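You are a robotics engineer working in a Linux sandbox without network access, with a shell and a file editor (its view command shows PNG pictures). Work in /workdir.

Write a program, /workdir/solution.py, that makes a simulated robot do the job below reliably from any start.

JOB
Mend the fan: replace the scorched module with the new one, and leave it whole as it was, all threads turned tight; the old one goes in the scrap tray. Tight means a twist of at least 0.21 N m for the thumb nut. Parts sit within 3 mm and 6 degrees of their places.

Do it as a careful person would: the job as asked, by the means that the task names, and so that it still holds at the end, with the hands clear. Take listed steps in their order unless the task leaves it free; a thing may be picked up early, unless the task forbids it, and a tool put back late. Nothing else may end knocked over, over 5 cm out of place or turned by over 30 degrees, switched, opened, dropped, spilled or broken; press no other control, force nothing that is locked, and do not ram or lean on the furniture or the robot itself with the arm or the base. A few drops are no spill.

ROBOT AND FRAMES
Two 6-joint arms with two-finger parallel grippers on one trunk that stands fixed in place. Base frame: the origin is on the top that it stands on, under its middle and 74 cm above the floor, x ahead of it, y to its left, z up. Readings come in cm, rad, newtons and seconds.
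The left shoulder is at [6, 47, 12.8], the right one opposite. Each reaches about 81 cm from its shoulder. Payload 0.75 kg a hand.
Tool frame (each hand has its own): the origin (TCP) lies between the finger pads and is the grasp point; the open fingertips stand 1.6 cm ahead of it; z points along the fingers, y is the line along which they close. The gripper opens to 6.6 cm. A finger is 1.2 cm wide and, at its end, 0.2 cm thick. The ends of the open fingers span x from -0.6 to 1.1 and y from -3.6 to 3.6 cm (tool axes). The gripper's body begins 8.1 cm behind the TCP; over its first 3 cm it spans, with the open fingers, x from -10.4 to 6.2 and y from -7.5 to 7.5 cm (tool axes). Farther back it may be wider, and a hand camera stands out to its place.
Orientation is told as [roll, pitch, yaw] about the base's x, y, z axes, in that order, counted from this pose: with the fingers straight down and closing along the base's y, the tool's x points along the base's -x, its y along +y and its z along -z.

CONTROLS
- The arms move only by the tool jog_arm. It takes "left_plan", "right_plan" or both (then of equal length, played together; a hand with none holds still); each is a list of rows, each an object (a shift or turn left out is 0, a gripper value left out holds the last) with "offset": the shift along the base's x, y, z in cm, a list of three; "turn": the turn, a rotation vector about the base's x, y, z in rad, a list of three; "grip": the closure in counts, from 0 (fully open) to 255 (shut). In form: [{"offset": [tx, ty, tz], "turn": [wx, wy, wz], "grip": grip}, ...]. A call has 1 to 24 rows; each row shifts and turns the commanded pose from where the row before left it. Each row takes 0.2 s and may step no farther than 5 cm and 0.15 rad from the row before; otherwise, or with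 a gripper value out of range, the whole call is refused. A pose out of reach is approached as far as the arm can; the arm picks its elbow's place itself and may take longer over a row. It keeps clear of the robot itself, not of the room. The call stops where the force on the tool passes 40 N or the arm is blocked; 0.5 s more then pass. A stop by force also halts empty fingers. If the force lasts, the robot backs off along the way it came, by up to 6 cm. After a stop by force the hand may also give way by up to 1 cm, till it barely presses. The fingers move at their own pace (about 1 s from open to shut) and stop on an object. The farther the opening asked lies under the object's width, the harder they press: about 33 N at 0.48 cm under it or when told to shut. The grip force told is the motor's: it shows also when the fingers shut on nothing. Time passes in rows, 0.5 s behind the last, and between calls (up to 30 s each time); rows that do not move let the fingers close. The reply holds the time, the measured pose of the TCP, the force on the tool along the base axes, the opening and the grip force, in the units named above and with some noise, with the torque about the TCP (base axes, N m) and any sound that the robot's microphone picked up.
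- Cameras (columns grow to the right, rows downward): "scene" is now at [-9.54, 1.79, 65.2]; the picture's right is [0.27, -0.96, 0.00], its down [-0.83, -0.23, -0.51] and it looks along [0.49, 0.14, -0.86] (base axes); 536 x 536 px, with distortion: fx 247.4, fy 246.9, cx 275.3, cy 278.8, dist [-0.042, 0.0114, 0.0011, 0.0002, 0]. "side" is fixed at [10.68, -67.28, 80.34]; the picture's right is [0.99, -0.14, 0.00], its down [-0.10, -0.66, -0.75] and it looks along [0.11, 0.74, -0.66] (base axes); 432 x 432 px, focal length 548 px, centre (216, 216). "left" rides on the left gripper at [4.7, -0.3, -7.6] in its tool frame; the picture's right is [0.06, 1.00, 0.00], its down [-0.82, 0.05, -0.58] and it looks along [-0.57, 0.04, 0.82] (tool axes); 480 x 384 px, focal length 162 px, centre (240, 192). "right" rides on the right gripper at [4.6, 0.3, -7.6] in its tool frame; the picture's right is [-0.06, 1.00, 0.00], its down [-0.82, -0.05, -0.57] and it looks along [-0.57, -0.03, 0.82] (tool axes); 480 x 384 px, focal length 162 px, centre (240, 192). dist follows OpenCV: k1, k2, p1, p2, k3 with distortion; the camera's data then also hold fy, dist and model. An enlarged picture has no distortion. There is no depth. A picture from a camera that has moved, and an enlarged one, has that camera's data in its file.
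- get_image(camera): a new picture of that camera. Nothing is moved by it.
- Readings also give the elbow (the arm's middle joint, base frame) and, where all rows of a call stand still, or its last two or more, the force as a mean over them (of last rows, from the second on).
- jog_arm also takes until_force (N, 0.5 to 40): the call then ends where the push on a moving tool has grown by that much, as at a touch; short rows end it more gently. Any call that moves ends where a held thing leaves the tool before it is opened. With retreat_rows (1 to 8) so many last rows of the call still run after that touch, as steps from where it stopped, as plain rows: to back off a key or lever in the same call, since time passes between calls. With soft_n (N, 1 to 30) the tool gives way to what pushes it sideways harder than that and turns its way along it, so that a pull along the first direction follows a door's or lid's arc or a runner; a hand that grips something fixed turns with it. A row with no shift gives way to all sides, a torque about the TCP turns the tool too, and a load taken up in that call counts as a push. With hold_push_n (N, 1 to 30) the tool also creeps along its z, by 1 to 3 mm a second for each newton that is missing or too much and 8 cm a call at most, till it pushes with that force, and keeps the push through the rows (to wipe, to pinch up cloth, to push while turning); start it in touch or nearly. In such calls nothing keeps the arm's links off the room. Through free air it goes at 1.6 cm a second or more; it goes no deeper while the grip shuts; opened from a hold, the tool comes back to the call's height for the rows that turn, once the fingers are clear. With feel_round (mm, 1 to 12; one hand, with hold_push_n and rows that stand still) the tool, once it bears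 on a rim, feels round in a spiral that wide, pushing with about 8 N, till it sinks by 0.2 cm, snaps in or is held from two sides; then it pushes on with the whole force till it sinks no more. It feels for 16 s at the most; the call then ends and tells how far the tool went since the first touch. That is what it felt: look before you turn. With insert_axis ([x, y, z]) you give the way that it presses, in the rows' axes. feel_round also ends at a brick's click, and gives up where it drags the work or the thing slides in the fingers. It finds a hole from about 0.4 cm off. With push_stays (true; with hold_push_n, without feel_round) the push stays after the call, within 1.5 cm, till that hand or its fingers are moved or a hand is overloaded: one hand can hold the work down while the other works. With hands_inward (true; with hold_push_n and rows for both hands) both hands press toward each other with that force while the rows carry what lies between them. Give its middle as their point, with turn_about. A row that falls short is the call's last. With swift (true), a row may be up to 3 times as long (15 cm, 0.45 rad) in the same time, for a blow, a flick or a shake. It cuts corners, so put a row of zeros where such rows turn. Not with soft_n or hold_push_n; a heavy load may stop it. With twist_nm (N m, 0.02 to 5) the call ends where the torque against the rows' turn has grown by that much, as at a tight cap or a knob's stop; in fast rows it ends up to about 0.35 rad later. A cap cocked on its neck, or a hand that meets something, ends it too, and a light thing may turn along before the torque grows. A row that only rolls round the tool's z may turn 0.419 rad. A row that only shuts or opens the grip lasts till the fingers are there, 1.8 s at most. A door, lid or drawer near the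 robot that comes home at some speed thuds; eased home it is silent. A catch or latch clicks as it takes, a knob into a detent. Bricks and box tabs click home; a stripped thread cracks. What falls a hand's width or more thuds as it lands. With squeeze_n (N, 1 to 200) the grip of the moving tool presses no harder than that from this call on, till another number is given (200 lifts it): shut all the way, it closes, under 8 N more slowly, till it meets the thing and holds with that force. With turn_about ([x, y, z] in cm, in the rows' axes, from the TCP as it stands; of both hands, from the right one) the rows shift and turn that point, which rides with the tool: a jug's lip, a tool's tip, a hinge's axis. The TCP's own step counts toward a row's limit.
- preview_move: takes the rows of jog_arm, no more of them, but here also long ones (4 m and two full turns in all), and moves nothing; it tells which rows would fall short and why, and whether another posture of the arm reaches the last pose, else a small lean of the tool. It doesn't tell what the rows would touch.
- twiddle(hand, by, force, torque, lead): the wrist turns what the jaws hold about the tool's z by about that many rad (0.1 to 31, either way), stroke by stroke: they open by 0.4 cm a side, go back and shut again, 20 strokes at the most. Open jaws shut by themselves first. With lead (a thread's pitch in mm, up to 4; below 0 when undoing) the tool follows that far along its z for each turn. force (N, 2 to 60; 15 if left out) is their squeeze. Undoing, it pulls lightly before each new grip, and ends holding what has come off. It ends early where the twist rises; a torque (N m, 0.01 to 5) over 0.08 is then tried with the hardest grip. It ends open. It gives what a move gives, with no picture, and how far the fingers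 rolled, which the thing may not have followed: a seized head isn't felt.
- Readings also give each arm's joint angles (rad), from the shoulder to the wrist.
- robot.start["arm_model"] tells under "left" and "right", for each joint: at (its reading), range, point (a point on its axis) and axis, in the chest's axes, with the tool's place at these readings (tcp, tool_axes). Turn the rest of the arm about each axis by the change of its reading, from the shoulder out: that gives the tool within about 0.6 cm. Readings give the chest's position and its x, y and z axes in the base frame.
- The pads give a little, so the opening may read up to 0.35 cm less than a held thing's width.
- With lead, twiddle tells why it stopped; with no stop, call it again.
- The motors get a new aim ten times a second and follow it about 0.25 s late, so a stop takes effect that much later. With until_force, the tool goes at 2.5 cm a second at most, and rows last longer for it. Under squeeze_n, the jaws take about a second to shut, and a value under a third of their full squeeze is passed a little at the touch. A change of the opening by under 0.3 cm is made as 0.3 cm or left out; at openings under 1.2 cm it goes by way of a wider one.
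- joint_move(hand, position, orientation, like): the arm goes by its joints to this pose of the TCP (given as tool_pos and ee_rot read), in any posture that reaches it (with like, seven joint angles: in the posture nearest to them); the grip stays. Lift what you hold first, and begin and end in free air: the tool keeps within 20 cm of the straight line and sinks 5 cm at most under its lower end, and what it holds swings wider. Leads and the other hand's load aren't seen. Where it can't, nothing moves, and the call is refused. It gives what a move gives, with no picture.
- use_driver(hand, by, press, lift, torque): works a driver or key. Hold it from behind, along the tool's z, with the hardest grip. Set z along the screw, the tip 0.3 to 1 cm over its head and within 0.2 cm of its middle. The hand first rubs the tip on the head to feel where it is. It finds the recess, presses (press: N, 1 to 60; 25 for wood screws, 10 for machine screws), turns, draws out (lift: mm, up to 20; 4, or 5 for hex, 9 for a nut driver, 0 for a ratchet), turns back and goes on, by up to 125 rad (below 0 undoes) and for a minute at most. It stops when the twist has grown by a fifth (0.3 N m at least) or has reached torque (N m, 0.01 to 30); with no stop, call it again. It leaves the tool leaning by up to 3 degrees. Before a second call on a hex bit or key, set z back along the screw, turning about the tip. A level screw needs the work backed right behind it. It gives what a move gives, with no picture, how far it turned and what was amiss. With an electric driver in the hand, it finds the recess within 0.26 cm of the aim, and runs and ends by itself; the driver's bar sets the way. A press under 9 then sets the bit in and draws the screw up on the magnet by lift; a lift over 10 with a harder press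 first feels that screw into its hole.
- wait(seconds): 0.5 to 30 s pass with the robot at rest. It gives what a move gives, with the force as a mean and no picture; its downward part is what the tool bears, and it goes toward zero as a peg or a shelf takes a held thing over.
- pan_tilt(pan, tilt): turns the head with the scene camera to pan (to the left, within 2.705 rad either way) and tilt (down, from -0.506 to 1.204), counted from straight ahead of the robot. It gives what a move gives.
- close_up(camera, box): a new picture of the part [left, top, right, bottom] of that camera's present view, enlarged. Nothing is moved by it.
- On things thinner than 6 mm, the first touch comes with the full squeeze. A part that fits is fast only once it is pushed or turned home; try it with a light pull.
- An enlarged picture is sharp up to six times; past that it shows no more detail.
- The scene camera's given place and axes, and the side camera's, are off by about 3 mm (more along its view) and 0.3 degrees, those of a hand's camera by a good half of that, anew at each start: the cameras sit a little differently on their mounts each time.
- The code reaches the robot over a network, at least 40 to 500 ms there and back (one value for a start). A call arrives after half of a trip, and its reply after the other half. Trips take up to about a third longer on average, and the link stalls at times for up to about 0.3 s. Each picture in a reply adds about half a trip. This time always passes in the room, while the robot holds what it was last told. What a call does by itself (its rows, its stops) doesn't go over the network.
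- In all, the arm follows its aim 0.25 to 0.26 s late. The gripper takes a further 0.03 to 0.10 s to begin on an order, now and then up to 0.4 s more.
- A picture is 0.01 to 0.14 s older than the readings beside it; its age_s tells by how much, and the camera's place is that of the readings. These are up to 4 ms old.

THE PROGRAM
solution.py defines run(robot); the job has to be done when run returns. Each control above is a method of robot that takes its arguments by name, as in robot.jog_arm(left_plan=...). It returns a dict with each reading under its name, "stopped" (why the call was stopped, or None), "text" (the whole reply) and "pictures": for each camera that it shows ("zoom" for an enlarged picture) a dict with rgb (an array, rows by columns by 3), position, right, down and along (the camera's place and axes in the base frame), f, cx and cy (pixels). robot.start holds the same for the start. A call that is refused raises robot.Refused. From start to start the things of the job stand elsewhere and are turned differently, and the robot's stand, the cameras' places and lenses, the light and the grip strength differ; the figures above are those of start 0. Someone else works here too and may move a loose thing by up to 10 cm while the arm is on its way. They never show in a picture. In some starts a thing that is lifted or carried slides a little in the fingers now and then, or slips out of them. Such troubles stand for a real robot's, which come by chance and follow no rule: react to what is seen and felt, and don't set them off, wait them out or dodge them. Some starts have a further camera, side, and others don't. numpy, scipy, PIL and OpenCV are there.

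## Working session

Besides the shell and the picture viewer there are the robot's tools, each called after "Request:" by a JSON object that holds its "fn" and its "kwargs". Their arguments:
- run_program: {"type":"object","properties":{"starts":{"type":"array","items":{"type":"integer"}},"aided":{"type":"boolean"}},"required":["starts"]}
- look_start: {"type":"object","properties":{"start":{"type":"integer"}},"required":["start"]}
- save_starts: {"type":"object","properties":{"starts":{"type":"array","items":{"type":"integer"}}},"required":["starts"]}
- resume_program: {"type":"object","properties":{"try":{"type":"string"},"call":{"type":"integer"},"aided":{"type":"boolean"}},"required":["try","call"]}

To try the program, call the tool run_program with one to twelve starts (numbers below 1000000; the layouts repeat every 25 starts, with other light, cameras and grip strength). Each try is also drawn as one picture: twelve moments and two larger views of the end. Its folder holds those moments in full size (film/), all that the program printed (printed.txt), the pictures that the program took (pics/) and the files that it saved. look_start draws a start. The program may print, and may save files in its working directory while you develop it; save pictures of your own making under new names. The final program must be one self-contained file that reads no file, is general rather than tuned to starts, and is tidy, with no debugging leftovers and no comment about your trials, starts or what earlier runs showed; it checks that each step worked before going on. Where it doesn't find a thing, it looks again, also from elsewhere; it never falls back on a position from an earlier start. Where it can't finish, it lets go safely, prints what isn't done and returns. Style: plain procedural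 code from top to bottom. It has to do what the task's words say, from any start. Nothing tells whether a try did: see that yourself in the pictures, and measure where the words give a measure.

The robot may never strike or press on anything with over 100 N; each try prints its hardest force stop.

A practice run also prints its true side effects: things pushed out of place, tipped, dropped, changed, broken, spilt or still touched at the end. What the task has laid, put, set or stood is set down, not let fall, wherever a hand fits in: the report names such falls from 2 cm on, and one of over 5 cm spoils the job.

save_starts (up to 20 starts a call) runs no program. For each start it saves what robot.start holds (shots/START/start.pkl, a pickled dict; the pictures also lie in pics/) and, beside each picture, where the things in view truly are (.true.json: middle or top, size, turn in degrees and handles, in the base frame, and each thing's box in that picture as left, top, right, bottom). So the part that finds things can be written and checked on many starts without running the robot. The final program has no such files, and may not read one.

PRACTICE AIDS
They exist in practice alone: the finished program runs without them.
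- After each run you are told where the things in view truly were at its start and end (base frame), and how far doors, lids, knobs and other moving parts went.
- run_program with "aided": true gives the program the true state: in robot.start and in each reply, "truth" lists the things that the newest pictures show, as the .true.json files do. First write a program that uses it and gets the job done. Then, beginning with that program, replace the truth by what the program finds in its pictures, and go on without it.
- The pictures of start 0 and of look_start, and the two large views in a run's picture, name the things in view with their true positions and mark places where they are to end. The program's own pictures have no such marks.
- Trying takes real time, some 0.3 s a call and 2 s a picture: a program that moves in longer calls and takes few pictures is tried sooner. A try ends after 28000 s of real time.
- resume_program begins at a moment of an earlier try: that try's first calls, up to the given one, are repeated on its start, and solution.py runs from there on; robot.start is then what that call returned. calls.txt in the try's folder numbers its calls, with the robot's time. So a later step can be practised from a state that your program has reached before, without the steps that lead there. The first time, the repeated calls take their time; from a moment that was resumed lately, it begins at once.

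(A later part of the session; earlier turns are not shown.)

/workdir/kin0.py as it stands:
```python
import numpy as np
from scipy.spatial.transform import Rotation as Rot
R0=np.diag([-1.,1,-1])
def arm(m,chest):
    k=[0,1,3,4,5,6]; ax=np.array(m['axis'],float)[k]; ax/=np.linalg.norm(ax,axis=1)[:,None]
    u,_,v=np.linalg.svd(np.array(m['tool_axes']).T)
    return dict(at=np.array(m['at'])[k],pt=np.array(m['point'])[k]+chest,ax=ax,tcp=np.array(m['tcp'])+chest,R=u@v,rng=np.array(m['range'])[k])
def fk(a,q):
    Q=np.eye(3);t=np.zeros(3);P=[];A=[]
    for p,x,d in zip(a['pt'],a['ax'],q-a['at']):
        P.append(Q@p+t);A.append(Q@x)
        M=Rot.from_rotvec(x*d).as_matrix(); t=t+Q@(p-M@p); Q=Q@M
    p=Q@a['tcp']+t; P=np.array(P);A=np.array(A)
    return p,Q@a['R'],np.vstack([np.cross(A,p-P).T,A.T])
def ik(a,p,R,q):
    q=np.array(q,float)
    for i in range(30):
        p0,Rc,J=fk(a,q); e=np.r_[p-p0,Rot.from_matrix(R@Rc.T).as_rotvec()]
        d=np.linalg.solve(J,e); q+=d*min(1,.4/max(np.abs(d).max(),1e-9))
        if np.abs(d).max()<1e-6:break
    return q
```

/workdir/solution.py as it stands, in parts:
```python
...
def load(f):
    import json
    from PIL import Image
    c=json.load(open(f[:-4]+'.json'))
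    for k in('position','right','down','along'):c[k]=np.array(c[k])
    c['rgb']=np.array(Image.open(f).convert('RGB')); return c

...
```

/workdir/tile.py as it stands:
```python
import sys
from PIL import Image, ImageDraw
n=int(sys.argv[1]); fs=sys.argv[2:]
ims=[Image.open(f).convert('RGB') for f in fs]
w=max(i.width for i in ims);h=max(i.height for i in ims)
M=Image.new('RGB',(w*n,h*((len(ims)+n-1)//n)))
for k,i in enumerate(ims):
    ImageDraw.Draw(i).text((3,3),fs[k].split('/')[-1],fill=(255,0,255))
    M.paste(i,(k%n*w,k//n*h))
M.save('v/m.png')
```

View /workdir/v/a.png

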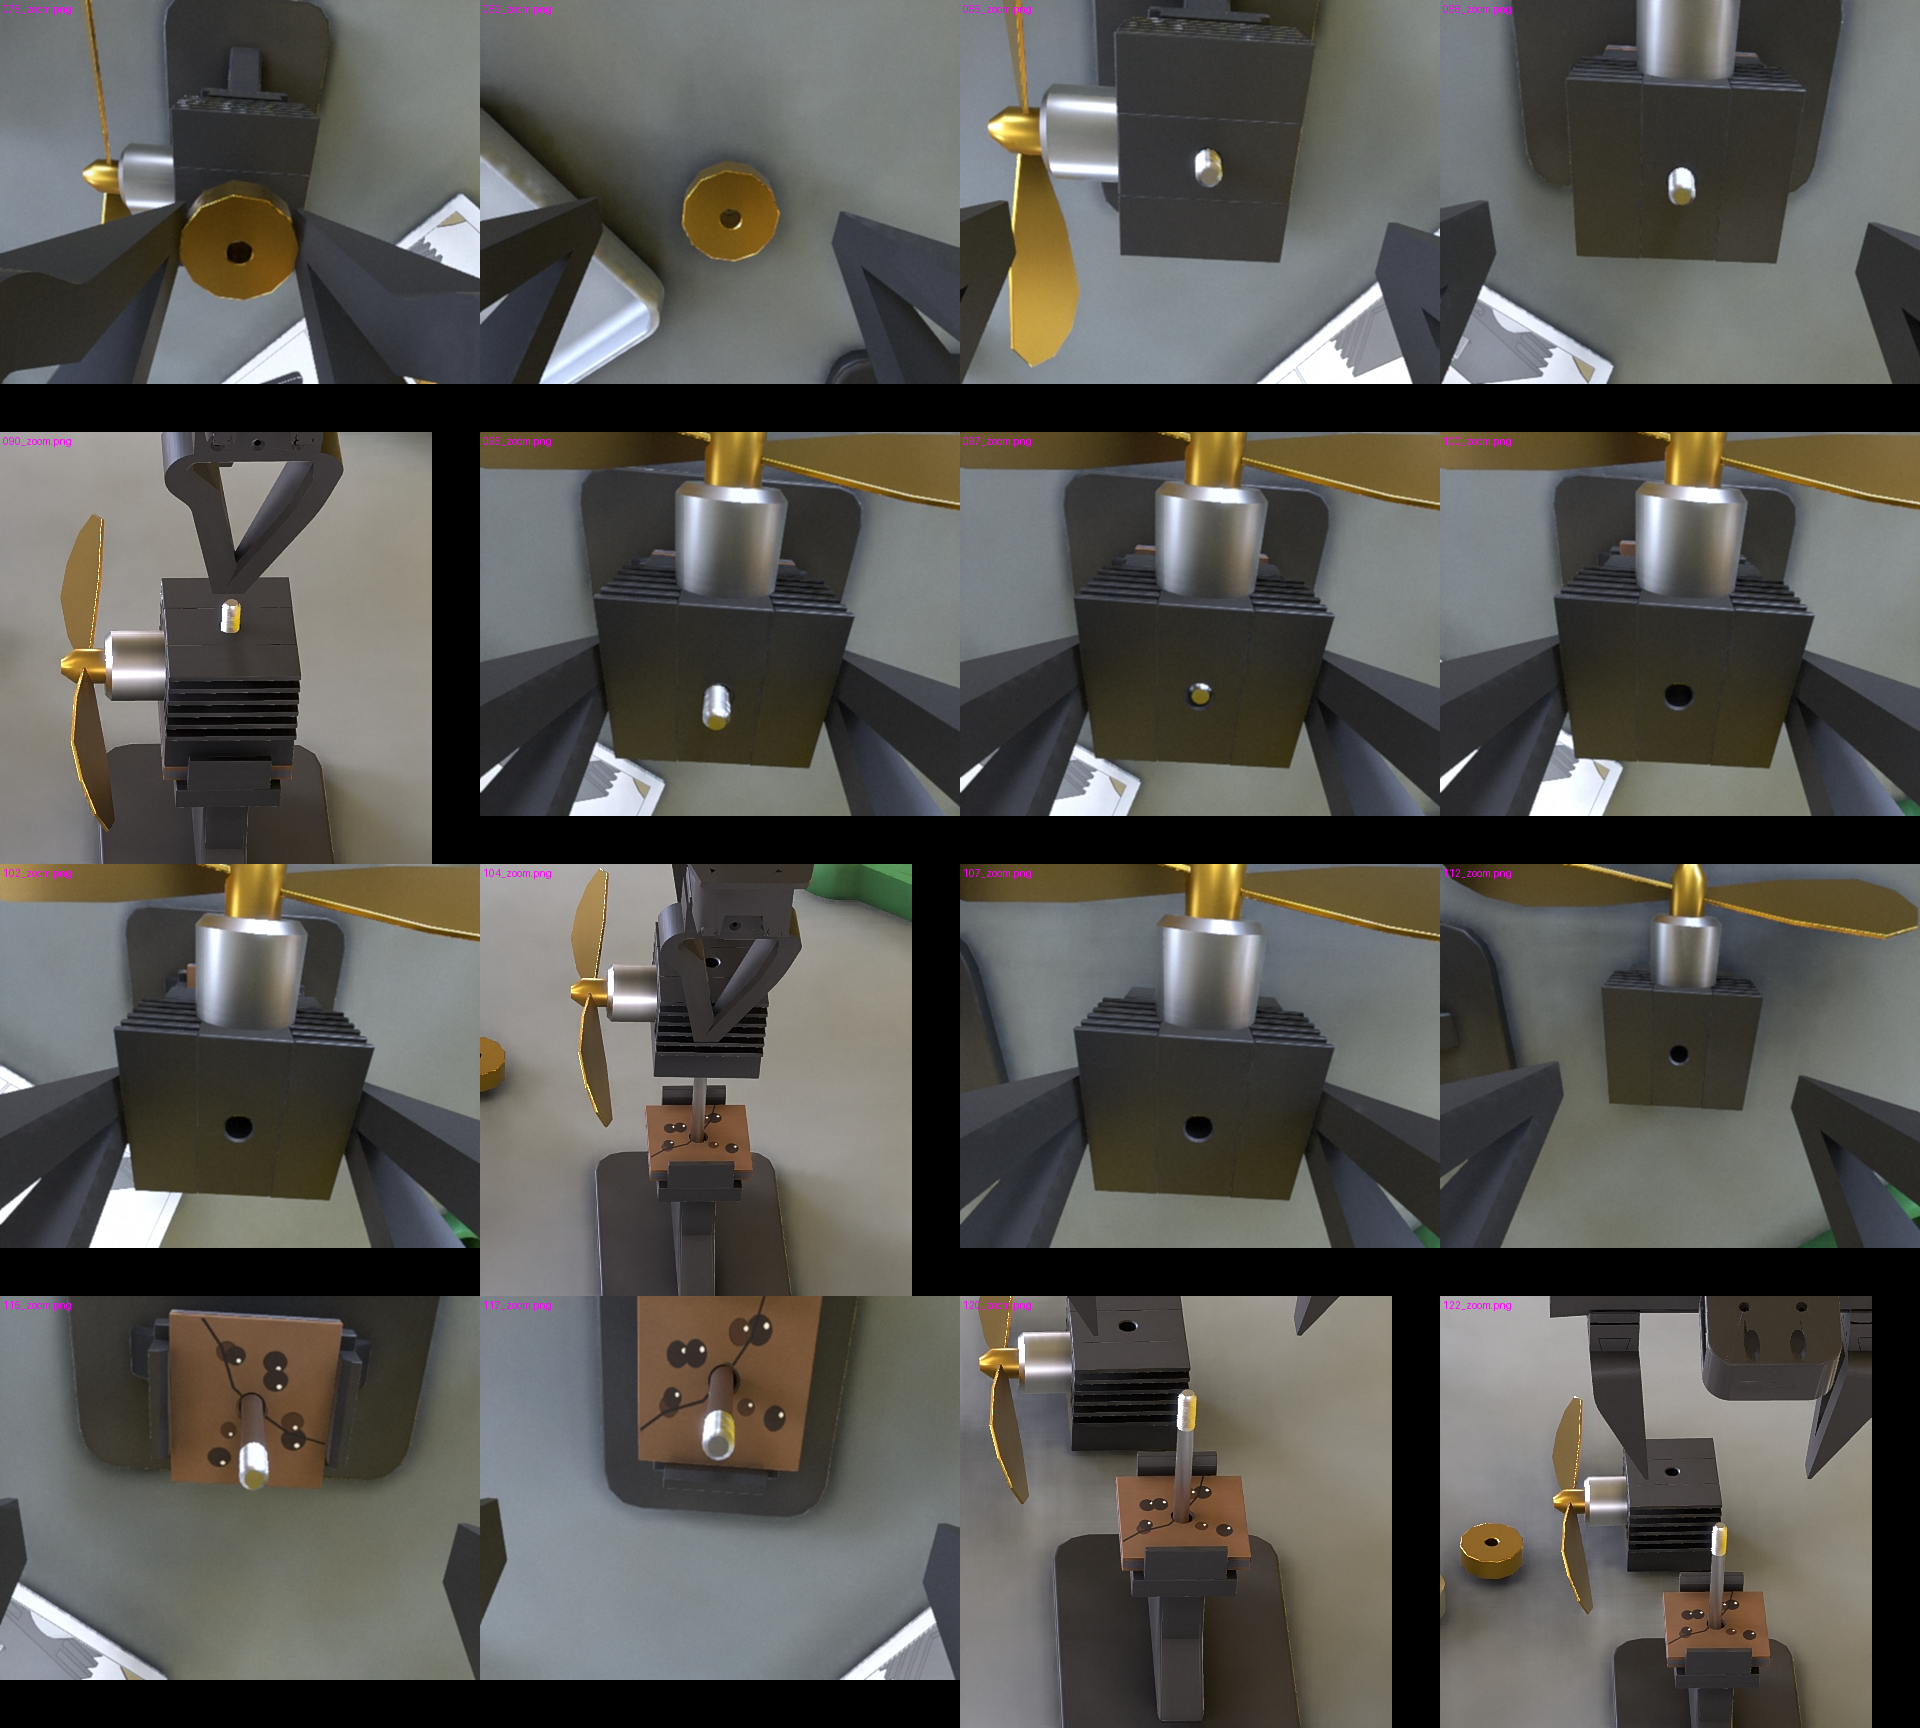

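View /workdir/v/b.png

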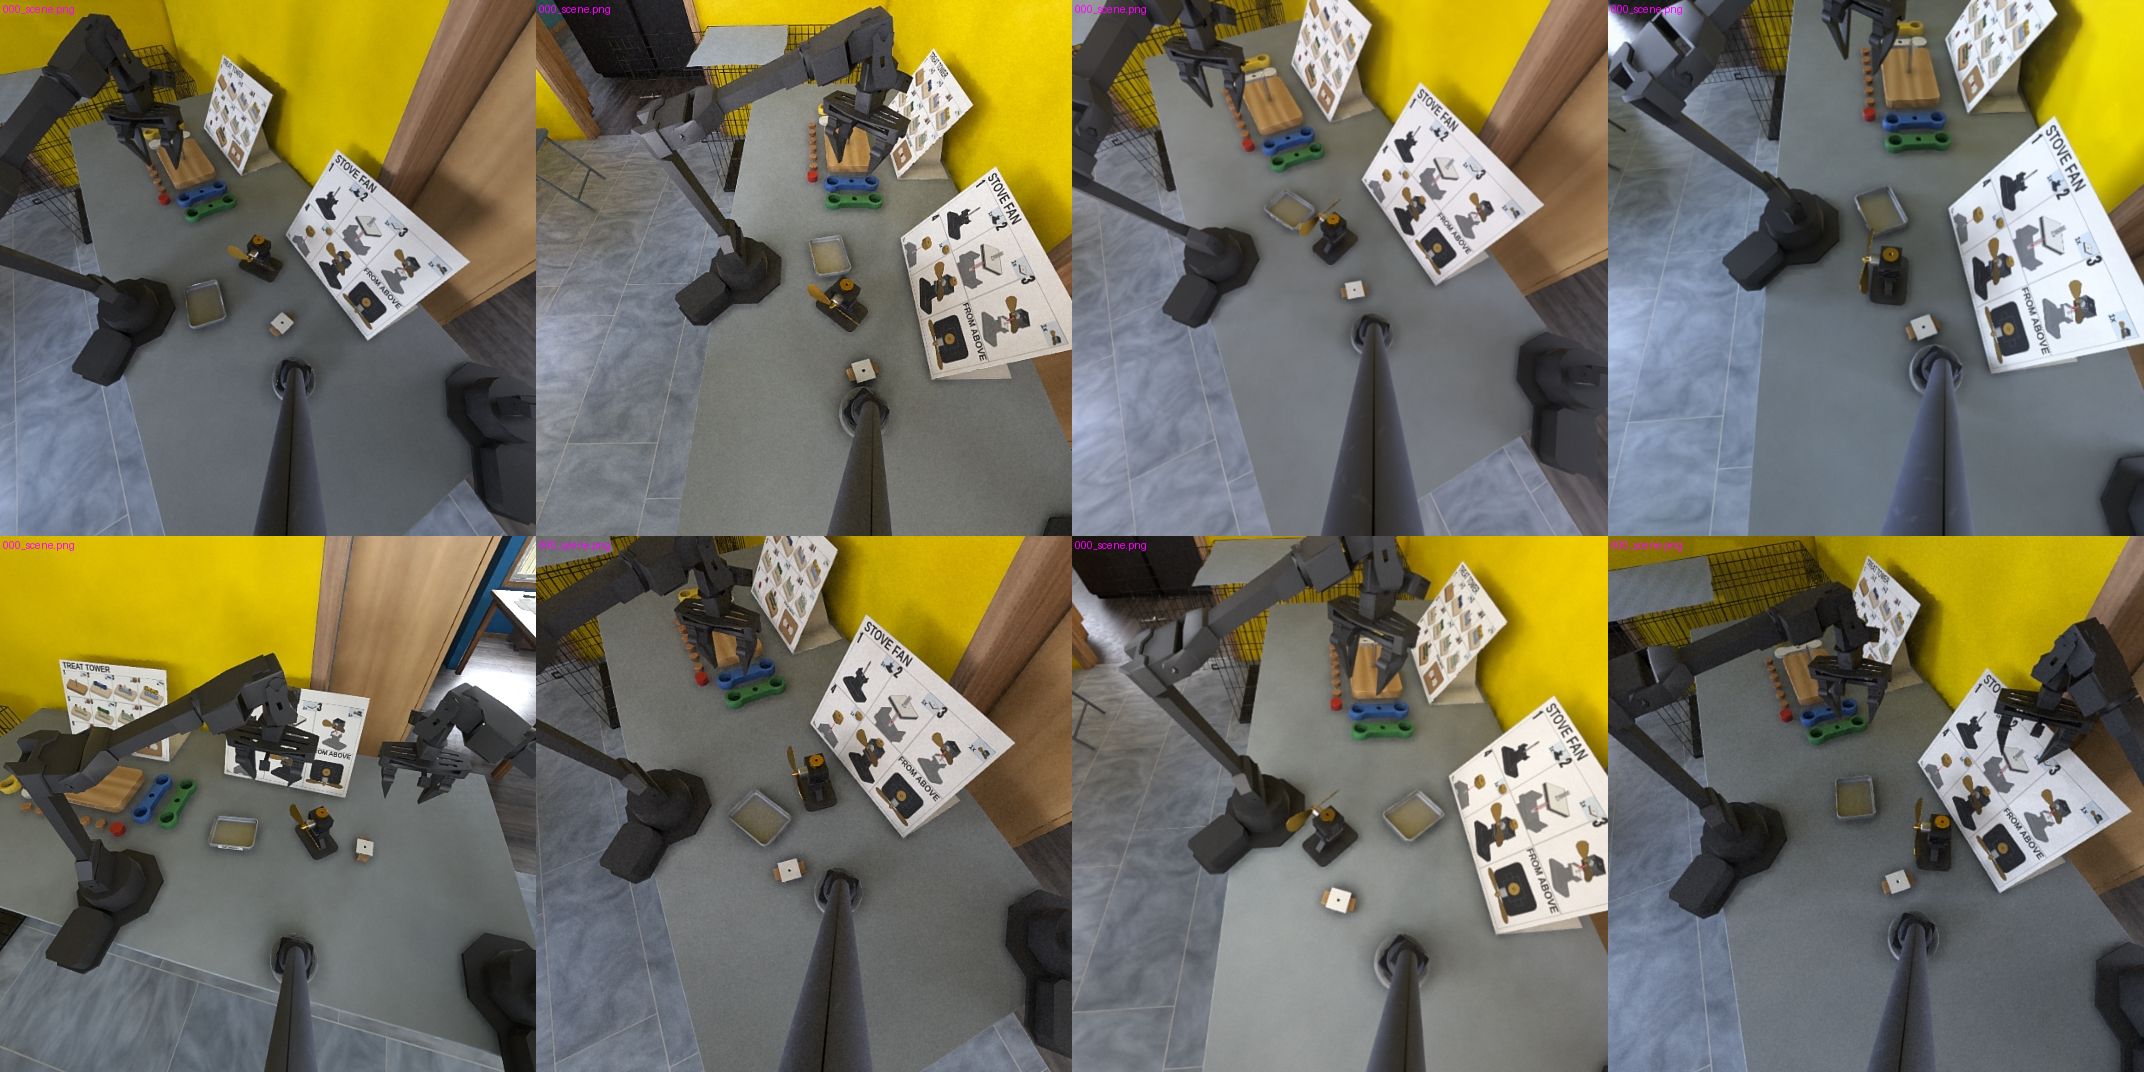

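```bash
cd /workdir; for s in 4 7 24; do cat shots/$s/pics/*.true.json | python3 -c "
import sys,re
t=sys.stdin.read()
import json
dec=json.JSONDecoder();i=0;seen=set()
while i<len(t):
    while i<len(t) and t[i].isspace(): i+=1
    if i>=len(t):break
    o,j=dec.raw_decode(t,i);i=j
    for x in (o if isinstance(o,list) else o.get('things',[])):
        if 'module' in x['name'] and x['name'] not in seen: seen.add(x['name']);print(x)
"; done; ls v; cat t2.py; ls runs/00[345]_start0/pics | head -80
```

```text
{'name': 'new module', 'centre': [32.2, -13.6, 1.7], 'size': [4.4, 4.4, 0.6], 'yaw': -92.0, 'tilt': 0, 'foot_top_z': [1.4, 2.0], 'box': [94, 109, 128, 134]}
{'name': 'scorched module', 'centre': [32.8, 0.0, 6.5], 'size': [4.4, 4.4, 0.6], 'yaw': -140.0, 'tilt': 0, 'foot_top_z': [6.2, 6.8]}
{'name': 'module rest', 'centre': [32.2, -13.6, 0.7], 'size': [2.8, 7.0, 1.4], 'yaw': -92.0, 'tilt': 0, 'foot_top_z': [0.0, 1.4], 'box': [97, 100, 129, 139]}
{'name': 'new module', 'centre': [9.3, 12.3, 1.7], 'size': [4.4, 4.4, 0.6], 'yaw': -145.0, 'tilt': 0, 'foot_top_z': [1.4, 2.0]}
{'name': 'module rest', 'centre': [9.3, 12.3, 0.7], 'size': [2.8, 7.0, 1.4], 'yaw': -145.0, 'tilt': 0, 'foot_top_z': [0.0, 1.4]}
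{'name': 'new module', 'centre': [10.0, 7.0, 1.7], 'size': [4.4, 4.4, 0.6], 'yaw': -138.0, 'tilt': 0, 'foot_top_z': [1.4, 2.0]}
{'name': 'scorched module', 'centre': [22.2, 2.1, 6.5], 'size': [4.4, 4.4, 0.6], 'yaw': -163.0, 'tilt': 0, 'foot_top_z': [6.2, 6.8]}
{'name': 'module rest', 'centre': [10.0, 7.0, 0.7], 'size': [2.8, 7.0, 1.4], 'yaw': -138.0, 'tilt': 0, 'foot_top_z': [0.0, 1.4]}
a.png
b.png
m.png
m1.png
from vis0 import *
from PIL import Image
L=pickle.load(open('runs/005_start0/log.pkl','rb'))
D=dict(px=6.2,py=4.2,pz=.55,hx=2.7,hy=2.2,hz=11.25,nr=1.55,nz=12.72,ph=np.pi/12,hr=.33)
def model(D):
    return np.vstack([rect(D['px'],D['py'],D['pz'],.3,1.5),rect(D['hx'],D['hy'],D['hz'],.15),ngon(D['nr'],D['nz'],12,D['ph'],.15)])
BOX=[((-2.68,-2.18,5.5),(2.68,2.18,11.2)),((-1.45,-1.45,11.25),(1.45,1.45,12.7)),((-1.2,-4.3,8),(1.2,-2,10.4)),((-7.6,-5.6,7.8),(7.6,-4.3,10.4))]
piv=np.array([0,0,12.8]); cams=[];ims=[];obs=[]
for l in L:
    c=inframe(l['pic'],[30.6,17.6],np.radians(-104)); c0=c
    u,r=nutblob(c); p=onplane(c,u,12.6)[0]
    c=moved(c,np.r_[-p[0],-p[1],0,0,0,0],piv)
    img=prep(c); E=model(D); vis=~hidden(E[:,:3],c['position'],BOX); E=E[vis]
    for rng in(20,14,10,6,4,3,2):
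        q,n,ok,b=search(c,img,E,rng)
        f=lambda x:(((proj(moved(c,x,piv),E[:,:3])-q)*n).sum(1))[ok]
        s=least_squares(f,np.zeros(6),loss='cauchy',f_scale=max(rng/5,.5)); c=moved(c,s.x,piv)
    Q=camR(c).T@camR(c0)
    tcp=inframe(dict(l['pic'],position=np.array(l['r']['left_tool_pos'])),[30.6,17.6],np.radians(-104))['position']
    tt=c['position']+Q@(tcp-c0['position']); W=Rz(np.radians(-104))
    print(np.round(l['r']['left_joint angles'],2),'rot',np.round(np.degrees(W@Rot.from_matrix(Q).as_rotvec()),2),'tcp',np.round(W@(tt-tcp),2),'res %.2f'%np.median(np.abs(s.fun)),ok.sum())
    cams.append(c); ims.append(draw(c,E,q,ok,1)); obs.append((vis,q,n,ok))
Image.fromarray(np.vstack([np.hstack([ims[i] for i in r]) for r in ((0,1,2),(4,5,6),(11,12,13))])).save('v/m.png')
keys=['pz','hx','hy','hz','nr','ph']
def f(x):
    d=dict(D,**dict(zip(keys,x[:len(keys)]))); 
    out=[]
    E=model2(d)
    for i,(c,(vis,q,n,ok)) in enumerate(zip(cams,obs)):
        out.append((((proj(moved(c,x[len(keys)+6*i:][:6],piv),E[vis,:3])-q)*n).sum(1))[ok])
    return np.concatenate(out)
n1=len(rect(D['px'],D['py'],D['pz'],.3,1.5)); n2=n1+len(rect(D['hx'],D['hy'],D['hz'],.15)); E0=model(D)
def model2(d):
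    E=E0.copy(); E[:n1,2]=d['pz']; E[n1:n2,0]*=d['hx']/D['hx']; E[n1:n2,1]*=d['hy']/D['hy']; E[n1:n2,2]=d['hz']
    E[n2:,:3]=E[n2:,:3]@Rz(d['ph']-D['ph']).T; E[n2:,:2]*=d['nr']/D['nr']; return E
s=least_squares(f,np.r_[[D[k] for k in keys],np.zeros(6*len(cams))],loss='cauchy',f_scale=.5,max_nfev=30)
print(dict(zip(keys,np.round(s.x,3))),np.median(np.abs(s.fun)))
runs/003_start0/pics:
000_left.json
000_left.png
000_right.json
000_right.png
000_scene.json
000_scene.png
000_side.json
000_side.png
001_zoom.json
001_zoom.png
002_zoom.json
002_zoom.png
003_zoom.json
003_zoom.png
004_zoom.json
004_zoom.png
005_zoom.json
005_zoom.png
006_zoom.json
006_zoom.png
007_zoom.json
007_zoom.png
008_zoom.json
008_zoom.png
009_zoom.json
009_zoom.png
010_zoom.json
010_zoom.png

runs/004_start0/pics:
000_left.json
000_left.png
000_right.json
000_right.png
000_scene.json
000_scene.png
000_side.json
000_side.png
044_left.json
044_left.png
045_scene.json
045_scene.png

runs/005_start0/pics:
000_left.json
000_left.png
000_right.json
000_right.png
000_scene.json
000_scene.png
000_side.json
000_side.png
003_zoom.json
003_zoom.png
007_zoom.json
007_zoom.png
010_zoom.json
010_zoom.png
013_zoom.json
013_zoom.png
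017_zoom.json
017_zoom.png
020_zoom.json
020_zoom.png
024_zoom.json
024_zoom.png
027_zoom.json
027_zoom.png
030_zoom.json
030_zoom.png
034_zoom.json
034_zoom.png
037_zoom.json
037_zoom.png
041_zoom.json
041_zoom.png
045_zoom.json
045_zoom.png
048_zoom.json
```

```bash
cd /workdir; python3 tile.py 4 runs/003_start0/pics/00[1-9]_zoom.png runs/003_start0/pics/010_zoom.png
```

```text
(no output)
```

View /workdir/v/m.png

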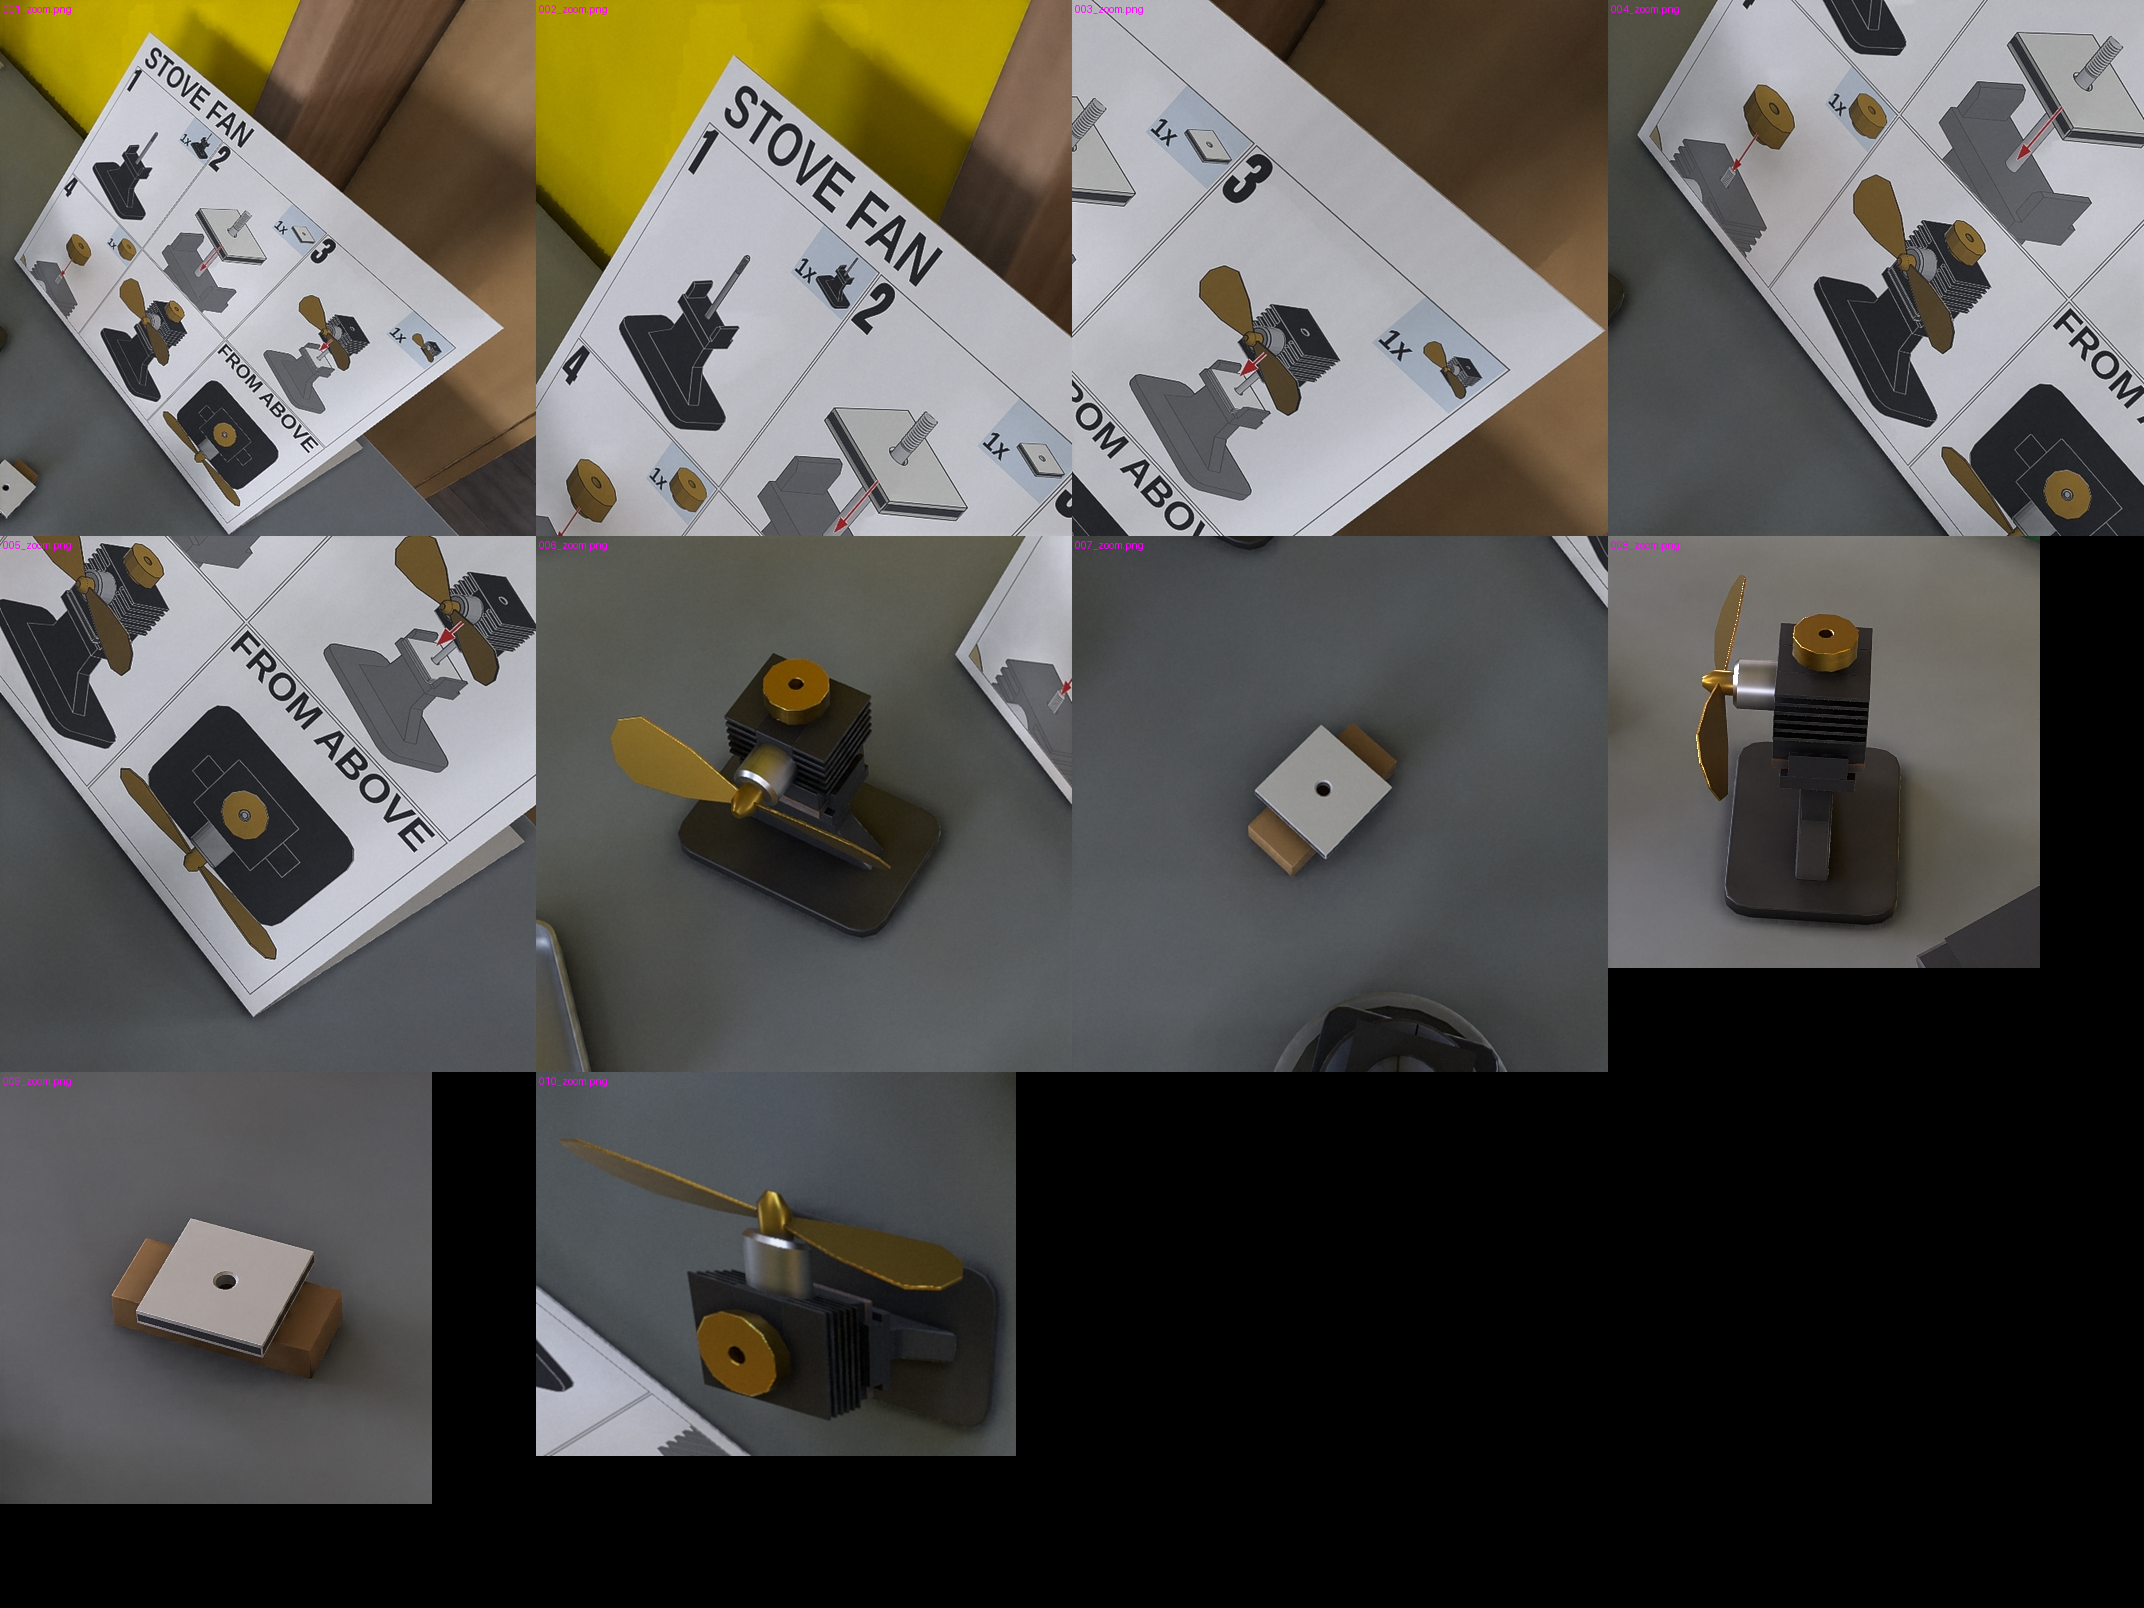

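```bash
cd /workdir; tail -32 runs/006_start0/solution.py; ls runs/006_start0; cat t3.py; cat t4.py | head -50; python3 -c "
import pickle
s=pickle.load(open('shots/0/start.pkl','rb'))
print(s['arm_model']['left']); print(s['arm_model']['right']); print(s['text'][:1500]); print(s.keys())"
```

```text
    p,R=pose(h); m=S['mount'][h]
    return dict(position=p+R@m[0],right=R@m[1],down=R@m[2],along=R@m[3],f=m[4],cx=240,cy=192)
def init(robot):
    note(robot.start); S['mount']={}
    for h in ('left','right'):
        p,R=pose(h); c=robot.start['pictures'][h] if h in robot.start['pictures'] else robot.get_image(camera=h)['pictures'][h]
        S['mount'][h]=(R.T@(c['position']-p),R.T@c['right'],R.T@c['down'],R.T@c['along'],c['f'])
def zoom_at(robot,h,P,m=12,tag=''):
    u=proj(handcam(h),P); lo=u.min(0)-m; hi=u.max(0)+m
    c=(lo+hi)/2; w=max(hi[0]-lo[0],(hi[1]-lo[1])*1.25,80); s=np.array([w,w*.8])/2
    c=np.clip(c,s,np.array([480,384])-s)
    return zoom(robot,h,[*(c-s),*(c+s)],tag)
def dump(): pickle.dump(LOG,open('log.pkl','wb'))
def run(robot):
    init(robot)
    h='left'; out=[]
    rng=np.random.default_rng(0)
    def rec(pl,r): out.append((pl,{k:v for k,v in r.items() if k.startswith(h) or k in('t','stopped')}))
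    rec([],robot.start)
    def go(pl):
        r=jog(robot,h,pl); rec(pl,r)
    for tgt,yaw in (([26,22,22],0.),([12,20,20],1.),([30,12,21],-.5)):
        p0,Rc=pose(h)
        go(rows(np.array(tgt)-p0,Rot.from_matrix(down(yaw)@Rc.T).as_rotvec()))
        for i in range(16):
            a=[1.,.3][i%2]
            d=rng.normal(size=3)*a; w=rng.normal(size=3)*.03*a
            n=[1,3][(i//2)%2]
            go([{'offset':list(d/n),'turn':list(w/n)}]*n)
            if i%4==3: go([{'offset':[0,0,0]}])
            go([{'offset':list(-d/n),'turn':list(-w/n)}]*n)
    pickle.dump((robot.start['arm_model'],out),open('mv.pkl','wb'))
calls.txt
film
film.png
mv.pkl
pics
printed.txt
solution.py
from kin0 import *
import pickle
from PIL import Image,ImageDraw
np.set_printoptions(precision=2,suppress=True,linewidth=170)
im=Image.new('RGB',(6*260,6*200),'white');D=ImageDraw.Draw(im)
for si,s in enumerate((0,9,13)):
    m,out=pickle.load(open(f'runs/006_start{s}/mv.pkl','rb')); a=arm(m['left'],np.array([0.01,0,12.8]))
    def pose(r): return np.array(r['left_tool_pos']),Rot.from_euler('xyz',r['left_ee_rot']).as_matrix()@R0
    pc,Rc=pose(out[0][1]); lag=[];dq=[];tau=[];ql=a['at'];err=[]
    for pl,r in out[1:]:
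        for w in pl: pc=pc+w.get('offset',[0,0,0]); Rc=Rot.from_rotvec(w.get('turn',[0,0,0])).as_matrix()@Rc
        qr=np.array(r['left_joint angles'])[[0,1,3,4,5,6]]
        q=ik(a,*pose(r),qr); qc=ik(a,pc,Rc,q); err.append(q-qr)
        lag.append(qc-q);dq.append(q-ql);ql=q
        J=fk(a,q)[2].copy();J[:3]/=100
        tau.append(J.T@np.r_[r['left_contact_force'],r['left_wrist_torque']])
    lag,dq,tau=np.array(lag)*1000,np.array(dq)*1000,np.array(tau)
    print('ikerr',np.std(err,0)*1000,np.mean(err,0)*1000)
    for j in range(6):
        up=lag[dq[:,j]>2,j];dn=lag[dq[:,j]<-2,j]; k=np.polyfit(tau[:,j],lag[:,j],1)
        print(s,j,'up %.1f+-%.1f dn %.1f+-%.1f'%(up.mean(),up.std(),dn.mean(),dn.std()),'lag/tau',k,'res %.1f'%np.std(lag[:,j]-np.polyval(k,tau[:,j])),'tau up %.2f dn %.2f'%(tau[dq[:,j]>2,j].mean(),tau[dq[:,j]<-2,j].mean()))
        for i in range(len(lag)):
            col=['red','green','blue'][i*3//len(lag)]
            x=j*260+130+np.clip(dq[i,j],-40,40)*3;y=si*400+100-lag[i,j]*6; D.ellipse([x-1.5,y-1.5,x+1.5,y+1.5],fill=col)
            x=j*260+130+tau[i,j]/np.abs(tau[:,j]).max()*120;y=si*400+300-lag[i,j]*6; D.ellipse([x-1.5,y-1.5,x+1.5,y+1.5],fill=col)
for k in range(6): D.line([0,k*200+100,1560,k*200+100],fill='grey');D.line([k*260+130,0,k*260+130,1200],fill='grey')
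im.save('v/m.png')
from kin0 import *
import pickle
np.set_printoptions(precision=1,suppress=True,linewidth=200,formatter={'float':lambda x:'%6.1f'%x})
m,out=pickle.load(open(f'runs/006_start0/mv.pkl','rb')); a=arm(m['left'],np.array([0.01,0,12.8]))
def pose(r): return np.array(r['left_tool_pos']),Rot.from_euler('xyz',r['left_ee_rot']).as_matrix()@R0
pc,Rc=pose(out[0][1]); ql=a['at']; qcl=ql
for pl,r in out[1:42]:
    for w in pl: pc=pc+w.get('offset',[0,0,0]); Rc=Rot.from_rotvec(w.get('turn',[0,0,0])).as_matrix()@Rc
    qr=np.array(r['left_joint angles'])[[0,1,3,4,5,6]]
    q=ik(a,*pose(r),qr); qc=ik(a,pc,Rc,q)
    J=fk(a,q)[2].copy();J[:3]/=100
    tau=J.T@np.r_[r['left_contact_force'],r['left_wrist_torque']]
    k=[0,1,2,4]
    print(len(pl),'dc',((qc-qcl)*1000)[k],'dq',((q-ql)*1000)[k],'lag',((qc-q)*1000)[k],'tau',tau[k],(pc-pose(r)[0])*10)
    ql=q;qcl=qc
{'at': [0.32097, -0.2618, 0.00017, 1.50081, 0.00175, 1.91532, 0.31905], 'range': [[-3.05433, 3.05433], [-1.81514, 1.22173], [0.0, 0.0], [0.03491, 3.10669], [-3.05433, 3.05433], [-1.8326, 2.19911], [-3.05433, 3.05433]], 'point': [[6.0, 47.0, -4.8], [6.0, 47.0, 0.0], [6.0, 47.0, 0.0], [4.09, 47.63, 30.52], [22.04, 41.67, 37.04], [31.01, 38.69, 40.29], [30.88, 38.71, 29.82]], 'axis': [[0.0, 0.0, -1.0], [0.3155, 0.9489, 0.0], [0.0, 0.0, 0.0], [0.3155, 0.9489, 0.0], [-0.8972, 0.2983, -0.3257], [0.316, 0.9488, -0.0016], [0.0126, -0.0025, 0.9999]], 'slides': [False, False, False, False, False, False, False], 'tcp': [30.77, 38.74, 20.32], 'tool_axes': [[-0.9999, 0.0016, 0.0118], [0.0016, 1.0, 0.0025], [-0.0118, 0.0025, -0.9999]]}
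{'at': [0.24749, -0.33406, 0.0, 1.58703, -0.00087, 1.90049, 0.24592], 'range': [[-3.05433, 3.05433], [-1.81514, 1.22173], [0.0, 0.0], [0.03491, 3.10669], [-3.05433, 3.05433], [-1.8326, 2.19911], [-3.05433, 3.05433]], 'point': [[6.0, -47.0, -4.8], [6.0, -47.0, 0.0], [6.0, -47.0, 0.0], [1.92, -48.03, 30.3], [20.34, -43.38, 36.55], [29.55, -41.05, 39.67], [29.43, -41.09, 29.2]], 'axis': [[0.0, 0.0, 1.0], [-0.245, 0.9695, 0.0], [0.0, 0.0, 0.0], [-0.245, 0.9695, 0.0], [0.921, 0.2328, 0.3124], [-0.2447, 0.9696, -0.0009], [-0.0113, -0.0038, -0.9999]], 'slides': [False, False, False, False, False, False, False], 'tcp': [29.33, -41.12, 19.7], 'tool_axes': [[-0.9999, -0.0006, 0.0106], [-0.0006, 1.0, -0.0038], [-0.0106, -0.0038, -0.9999]]}
t: 0.0
left_tool_pos: [30.77, 38.74, 33.11]
left_ee_rot: [0.002, 0.012, -0.001]
left_contact_force: [0.2, 0.2, -1.3]
left_wrist_torque: [-0.03, 0.0, -0.06]
left_grip_width: 6.61
left_grasp_force: 0.0
left_joint angles: [0.321, -0.262, 0.0, 1.501, 0.002, 1.915, 0.319]
left_elbow: [4.09, 47.59, 43.3]
right_tool_pos: [29.33, -41.1, 32.51]
right_ee_rot: [-0.003, 0.01, 0.0]
right_contact_force: [-0.3, 0.3, 0.5]
right_wrist_torque: [0.02, -0.04, -0.02]
right_grip_width: 6.61
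right_grasp_force: 0.0
right_joint angles: [0.248, -0.333, 0.0, 1.587, -0.002, 1.901, 0.246]
right_elbow: [1.9, -48.0, 43.11]
chest position: [0.01, -0.0, 12.8]
chest axes: [[1.0, 0.0, 0.0], [0.0, 1.0, 0.0], [0.0, 0.0, 1.0]]
head pan, tilt: [0.271, 1.042]
dict_keys(['stopped', 'text', 't', 'left_tool_pos', 'left_ee_rot', 'left_contact_force', 'left_wrist_torque', 'left_grip_width', 'left_grasp_force', 'left_joint angles', 'left_elbow', 'right_tool_pos', 'right_ee_rot', 'right_contact_force', 'right_wrist_torque', 'right_grip_width', 'right_grasp_force', 'right_joint angles', 'right_elbow', 'chest position', 'chest axes', 'head pan, tilt', 'pictures', 'arm_model'])
```

```bash
cd /workdir; tail -30 runs/012_start0/solution.py; cut -c1-220 runs/012_start0/printed.txt | tail -50
```

```text
def cmdz(robot,h):
    a=arm(robot.start['arm_model'][h],np.array(robot.start['chest position']))
    ax=fk(a,np.array(S['r'][h+'_joint angles'])[[0,1,3,4,5,6]])[2][3:,1]
    return Rot.from_rotvec(-.011*ax).apply(pose(h)[1][:,2])
def rollrows(z,ang):
    n=int(np.ceil(abs(ang)/.41)); return [{'turn':list(z*ang/n)} for _ in range(n)]
def count(w): return int(np.clip(255*(1-w/6.61),0,255))
def fine(robot,h,p,R,tol=.06,n=8):
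    for i in range(n):
        p0,Rc=pose(h); e=np.array(p)-p0; w=Rot.from_matrix(R@Rc.T).as_rotvec()
        if np.hypot(*e[:2])<tol and abs(e[2])<.12 and np.linalg.norm(w)<.012:break
        jog(robot,h,rows(e,w,step=1.5))
    print('fine',i,np.round(pose(h)[0]-p,2),np.round(w,3))
def fanbox(n,yaw): return np.array([[x,y,0] for x in(-6.2,6.2) for y in(-4.2,4.2)]+[[x,y,13] for x in(-2.5,2.5) for y in(-2.5,2.5)])@Rz(yaw).T+n
def run(robot):
    init(robot)
    h='left'
    z=cmdz(robot,h)
    jog(robot,h,rollrows(z,-np.pi/2))
    jog(robot,h,[{'grip':255}],squeeze_n=200); show('grip',h)
    def step(a,k,**kw):
        out=[]
        for i in range(k):
            r=jog(robot,h,[{'turn':list(z*a)}],**kw); out.append('%.3f:%.2f'%(q6(h),r[h+'_wrist_torque'][2]))
        print(a,' '.join(out),'w',r[h+'_grip_width'],'F',r[h+'_contact_force']); extra(r)
        zoom(robot,h,[130,60,350,236]); tr()
    step(-.02,8); step(-.1,6); step(.1,4); step(.03,14); step(.03,8)
    jog(robot,h,[{'offset':[0,0,-.3]}]*3); show('press',h)
    step(.03,8)
    step(-.03,10); step(-.1,5)
grip t 17.7 [31.17, 17.99, 13.09] [0.012, 0.054, -2.204] F [0.3, 0.4, 0.1] T [0.1, 0.23, -0.04] w 2.93 33.2 None
-0.02 -1.297:-0.17 -1.274:-0.14 -1.258:-0.16 -1.236:-0.17 -1.211:-0.14 -1.197:-0.10 -1.171:-0.08 -1.155:-0.14 w 2.93 F [-2.5, 4.3, -0.3]
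   >> ["left joints allow a turn about the tool's z of: [1.92, -4.189]"]
    stove fan foot [30.5, 17.6, 6.1] -102.0 0 [0.0, 12.2]
    stove fan head [28.8, 18.0, 9.0] -102.0 0 [6.8, 11.3]
    thumb nut [30.5, 17.6, 12.0] -95.0 0 [11.2, 12.8]
-0.1 -1.052:-0.07 -0.946:-0.06 -0.848:-0.06 -0.752:-0.08 -0.646:-0.06 -0.552:-0.10 w 2.93 F [-5.8, 5.2, 1.3]
   >> ["left joints allow a turn about the tool's z of: [2.443, -3.491]"]
    stove fan foot [30.5, 17.6, 6.1] -102.0 0 [0.0, 12.2]
    stove fan head [28.8, 17.9, 9.0] -102.0 0 [6.8, 11.3]
    thumb nut [30.5, 17.6, 12.0] -60.0 0 [11.2, 12.8]
0.1 -0.634:0.01 -0.733:0.09 -0.833:0.04 -0.927:0.10 w 2.93 F [-1.8, 2.0, -0.2]
   >> ["left joints allow a turn about the tool's z of: [2.094, -4.014]"]
    stove fan foot [30.6, 17.5, 6.1] -102.0 0 [0.0, 12.2]
    stove fan head [28.8, 17.9, 9.0] -102.0 0 [6.8, 11.3]
    thumb nut [30.6, 17.5, 12.0] -82.0 0 [11.2, 12.8]
0.03 -0.963:0.12 -0.991:0.09 -1.021:0.08 -1.047:0.12 -1.073:0.14 -1.112:0.05 -1.133:0.14 -1.166:0.11 -1.189:0.22 -1.222:0.09 -1.248:0.16 -1.279:0.07 -1.306:0.16 -1.342:0.18 w 2.9 F [0.5, 0.6, 1.7]
   >> ["left joints allow a turn about the tool's z of: [1.571, -4.363]"]
    stove fan foot [30.5, 17.5, 6.1] -104.0 0 [0.0, 12.2]
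    stove fan head [28.8, 17.9, 9.0] -104.0 0 [6.8, 11.3]
    thumb nut [30.5, 17.5, 12.0] -104.0 0 [11.2, 12.8]
0.03 -1.361:0.21 -1.395:0.21 -1.431:0.17 -1.456:0.23 -1.478:0.31 -1.522:0.16 -1.546:0.26 -1.571:0.23 w 2.9 F [3.4, -5.0, 2.6]
   >> ["left joints allow a turn about the tool's z of: [1.396, -4.538]"]
    stove fan foot [30.4, 17.5, 6.1] -110.0 0 [0.0, 12.2]
    stove fan head [28.8, 18.1, 9.0] -110.0 0 [6.8, 11.3]
    thumb nut [30.4, 17.5, 12.0] -114.0 0 [11.2, 12.8]
press t 53.0 [31.21, 17.8, 13.04] [0.005, 0.054, -2.489] F [-1.0, 1.2, 14.9] T [0.37, 0.27, 0.19] w 2.9 32.9 None
0.03 -1.599:0.26 -1.630:0.31 -1.658:0.30 -1.684:0.32 -1.712:0.33 -1.742:0.38 -1.766:0.46 -1.794:0.48 w 2.9 F [-1.4, 1.8, 9.1]
   >> ["left joints allow a turn about the tool's z of: [1.222, -4.887]"]
    stove fan foot [30.5, 17.5, 6.1] -111.0 0 [0.0, 12.2]
    stove fan head [28.9, 18.1, 9.0] -111.0 0 [6.8, 11.3]
    thumb nut [30.5, 17.5, 12.0] -121.0 0 [11.2, 12.8]
-0.03 -1.798:0.19 -1.798:-0.04 -1.768:-0.12 -1.740:-0.14 -1.707:-0.14 -1.682:-0.14 -1.649:-0.12 -1.614:-0.12 -1.590:-0.08 -1.559:-0.08 w 2.9 F [-2.7, 4.5, 11.2]
   >> ["left joints allow a turn about the tool's z of: [1.396, -4.538]"]
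    stove fan foot [30.5, 17.4, 6.1] -111.0 0 [0.0, 12.2]
    stove fan head [28.9, 18.0, 9.0] -111.0 0 [6.8, 11.3]
    thumb nut [30.5, 17.4, 12.0] -108.0 0 [11.2, 12.8]
-0.1 -1.456:-0.09 -1.349:-0.08 -1.257:-0.10 -1.157:-0.10 -1.056:-0.11 w 2.9 F [-2.4, 1.8, 10.9]
   >> ["left joints allow a turn about the tool's z of: [1.92, -4.014]"]
    stove fan foot [30.6, 17.3, 6.1] -111.0 0 [0.0, 12.2]
    stove fan head [28.9, 18.0, 9.0] -111.0 0 [6.8, 11.3]
    thumb nut [30.6, 17.3, 12.0] -80.0 0 [11.2, 12.8]
```

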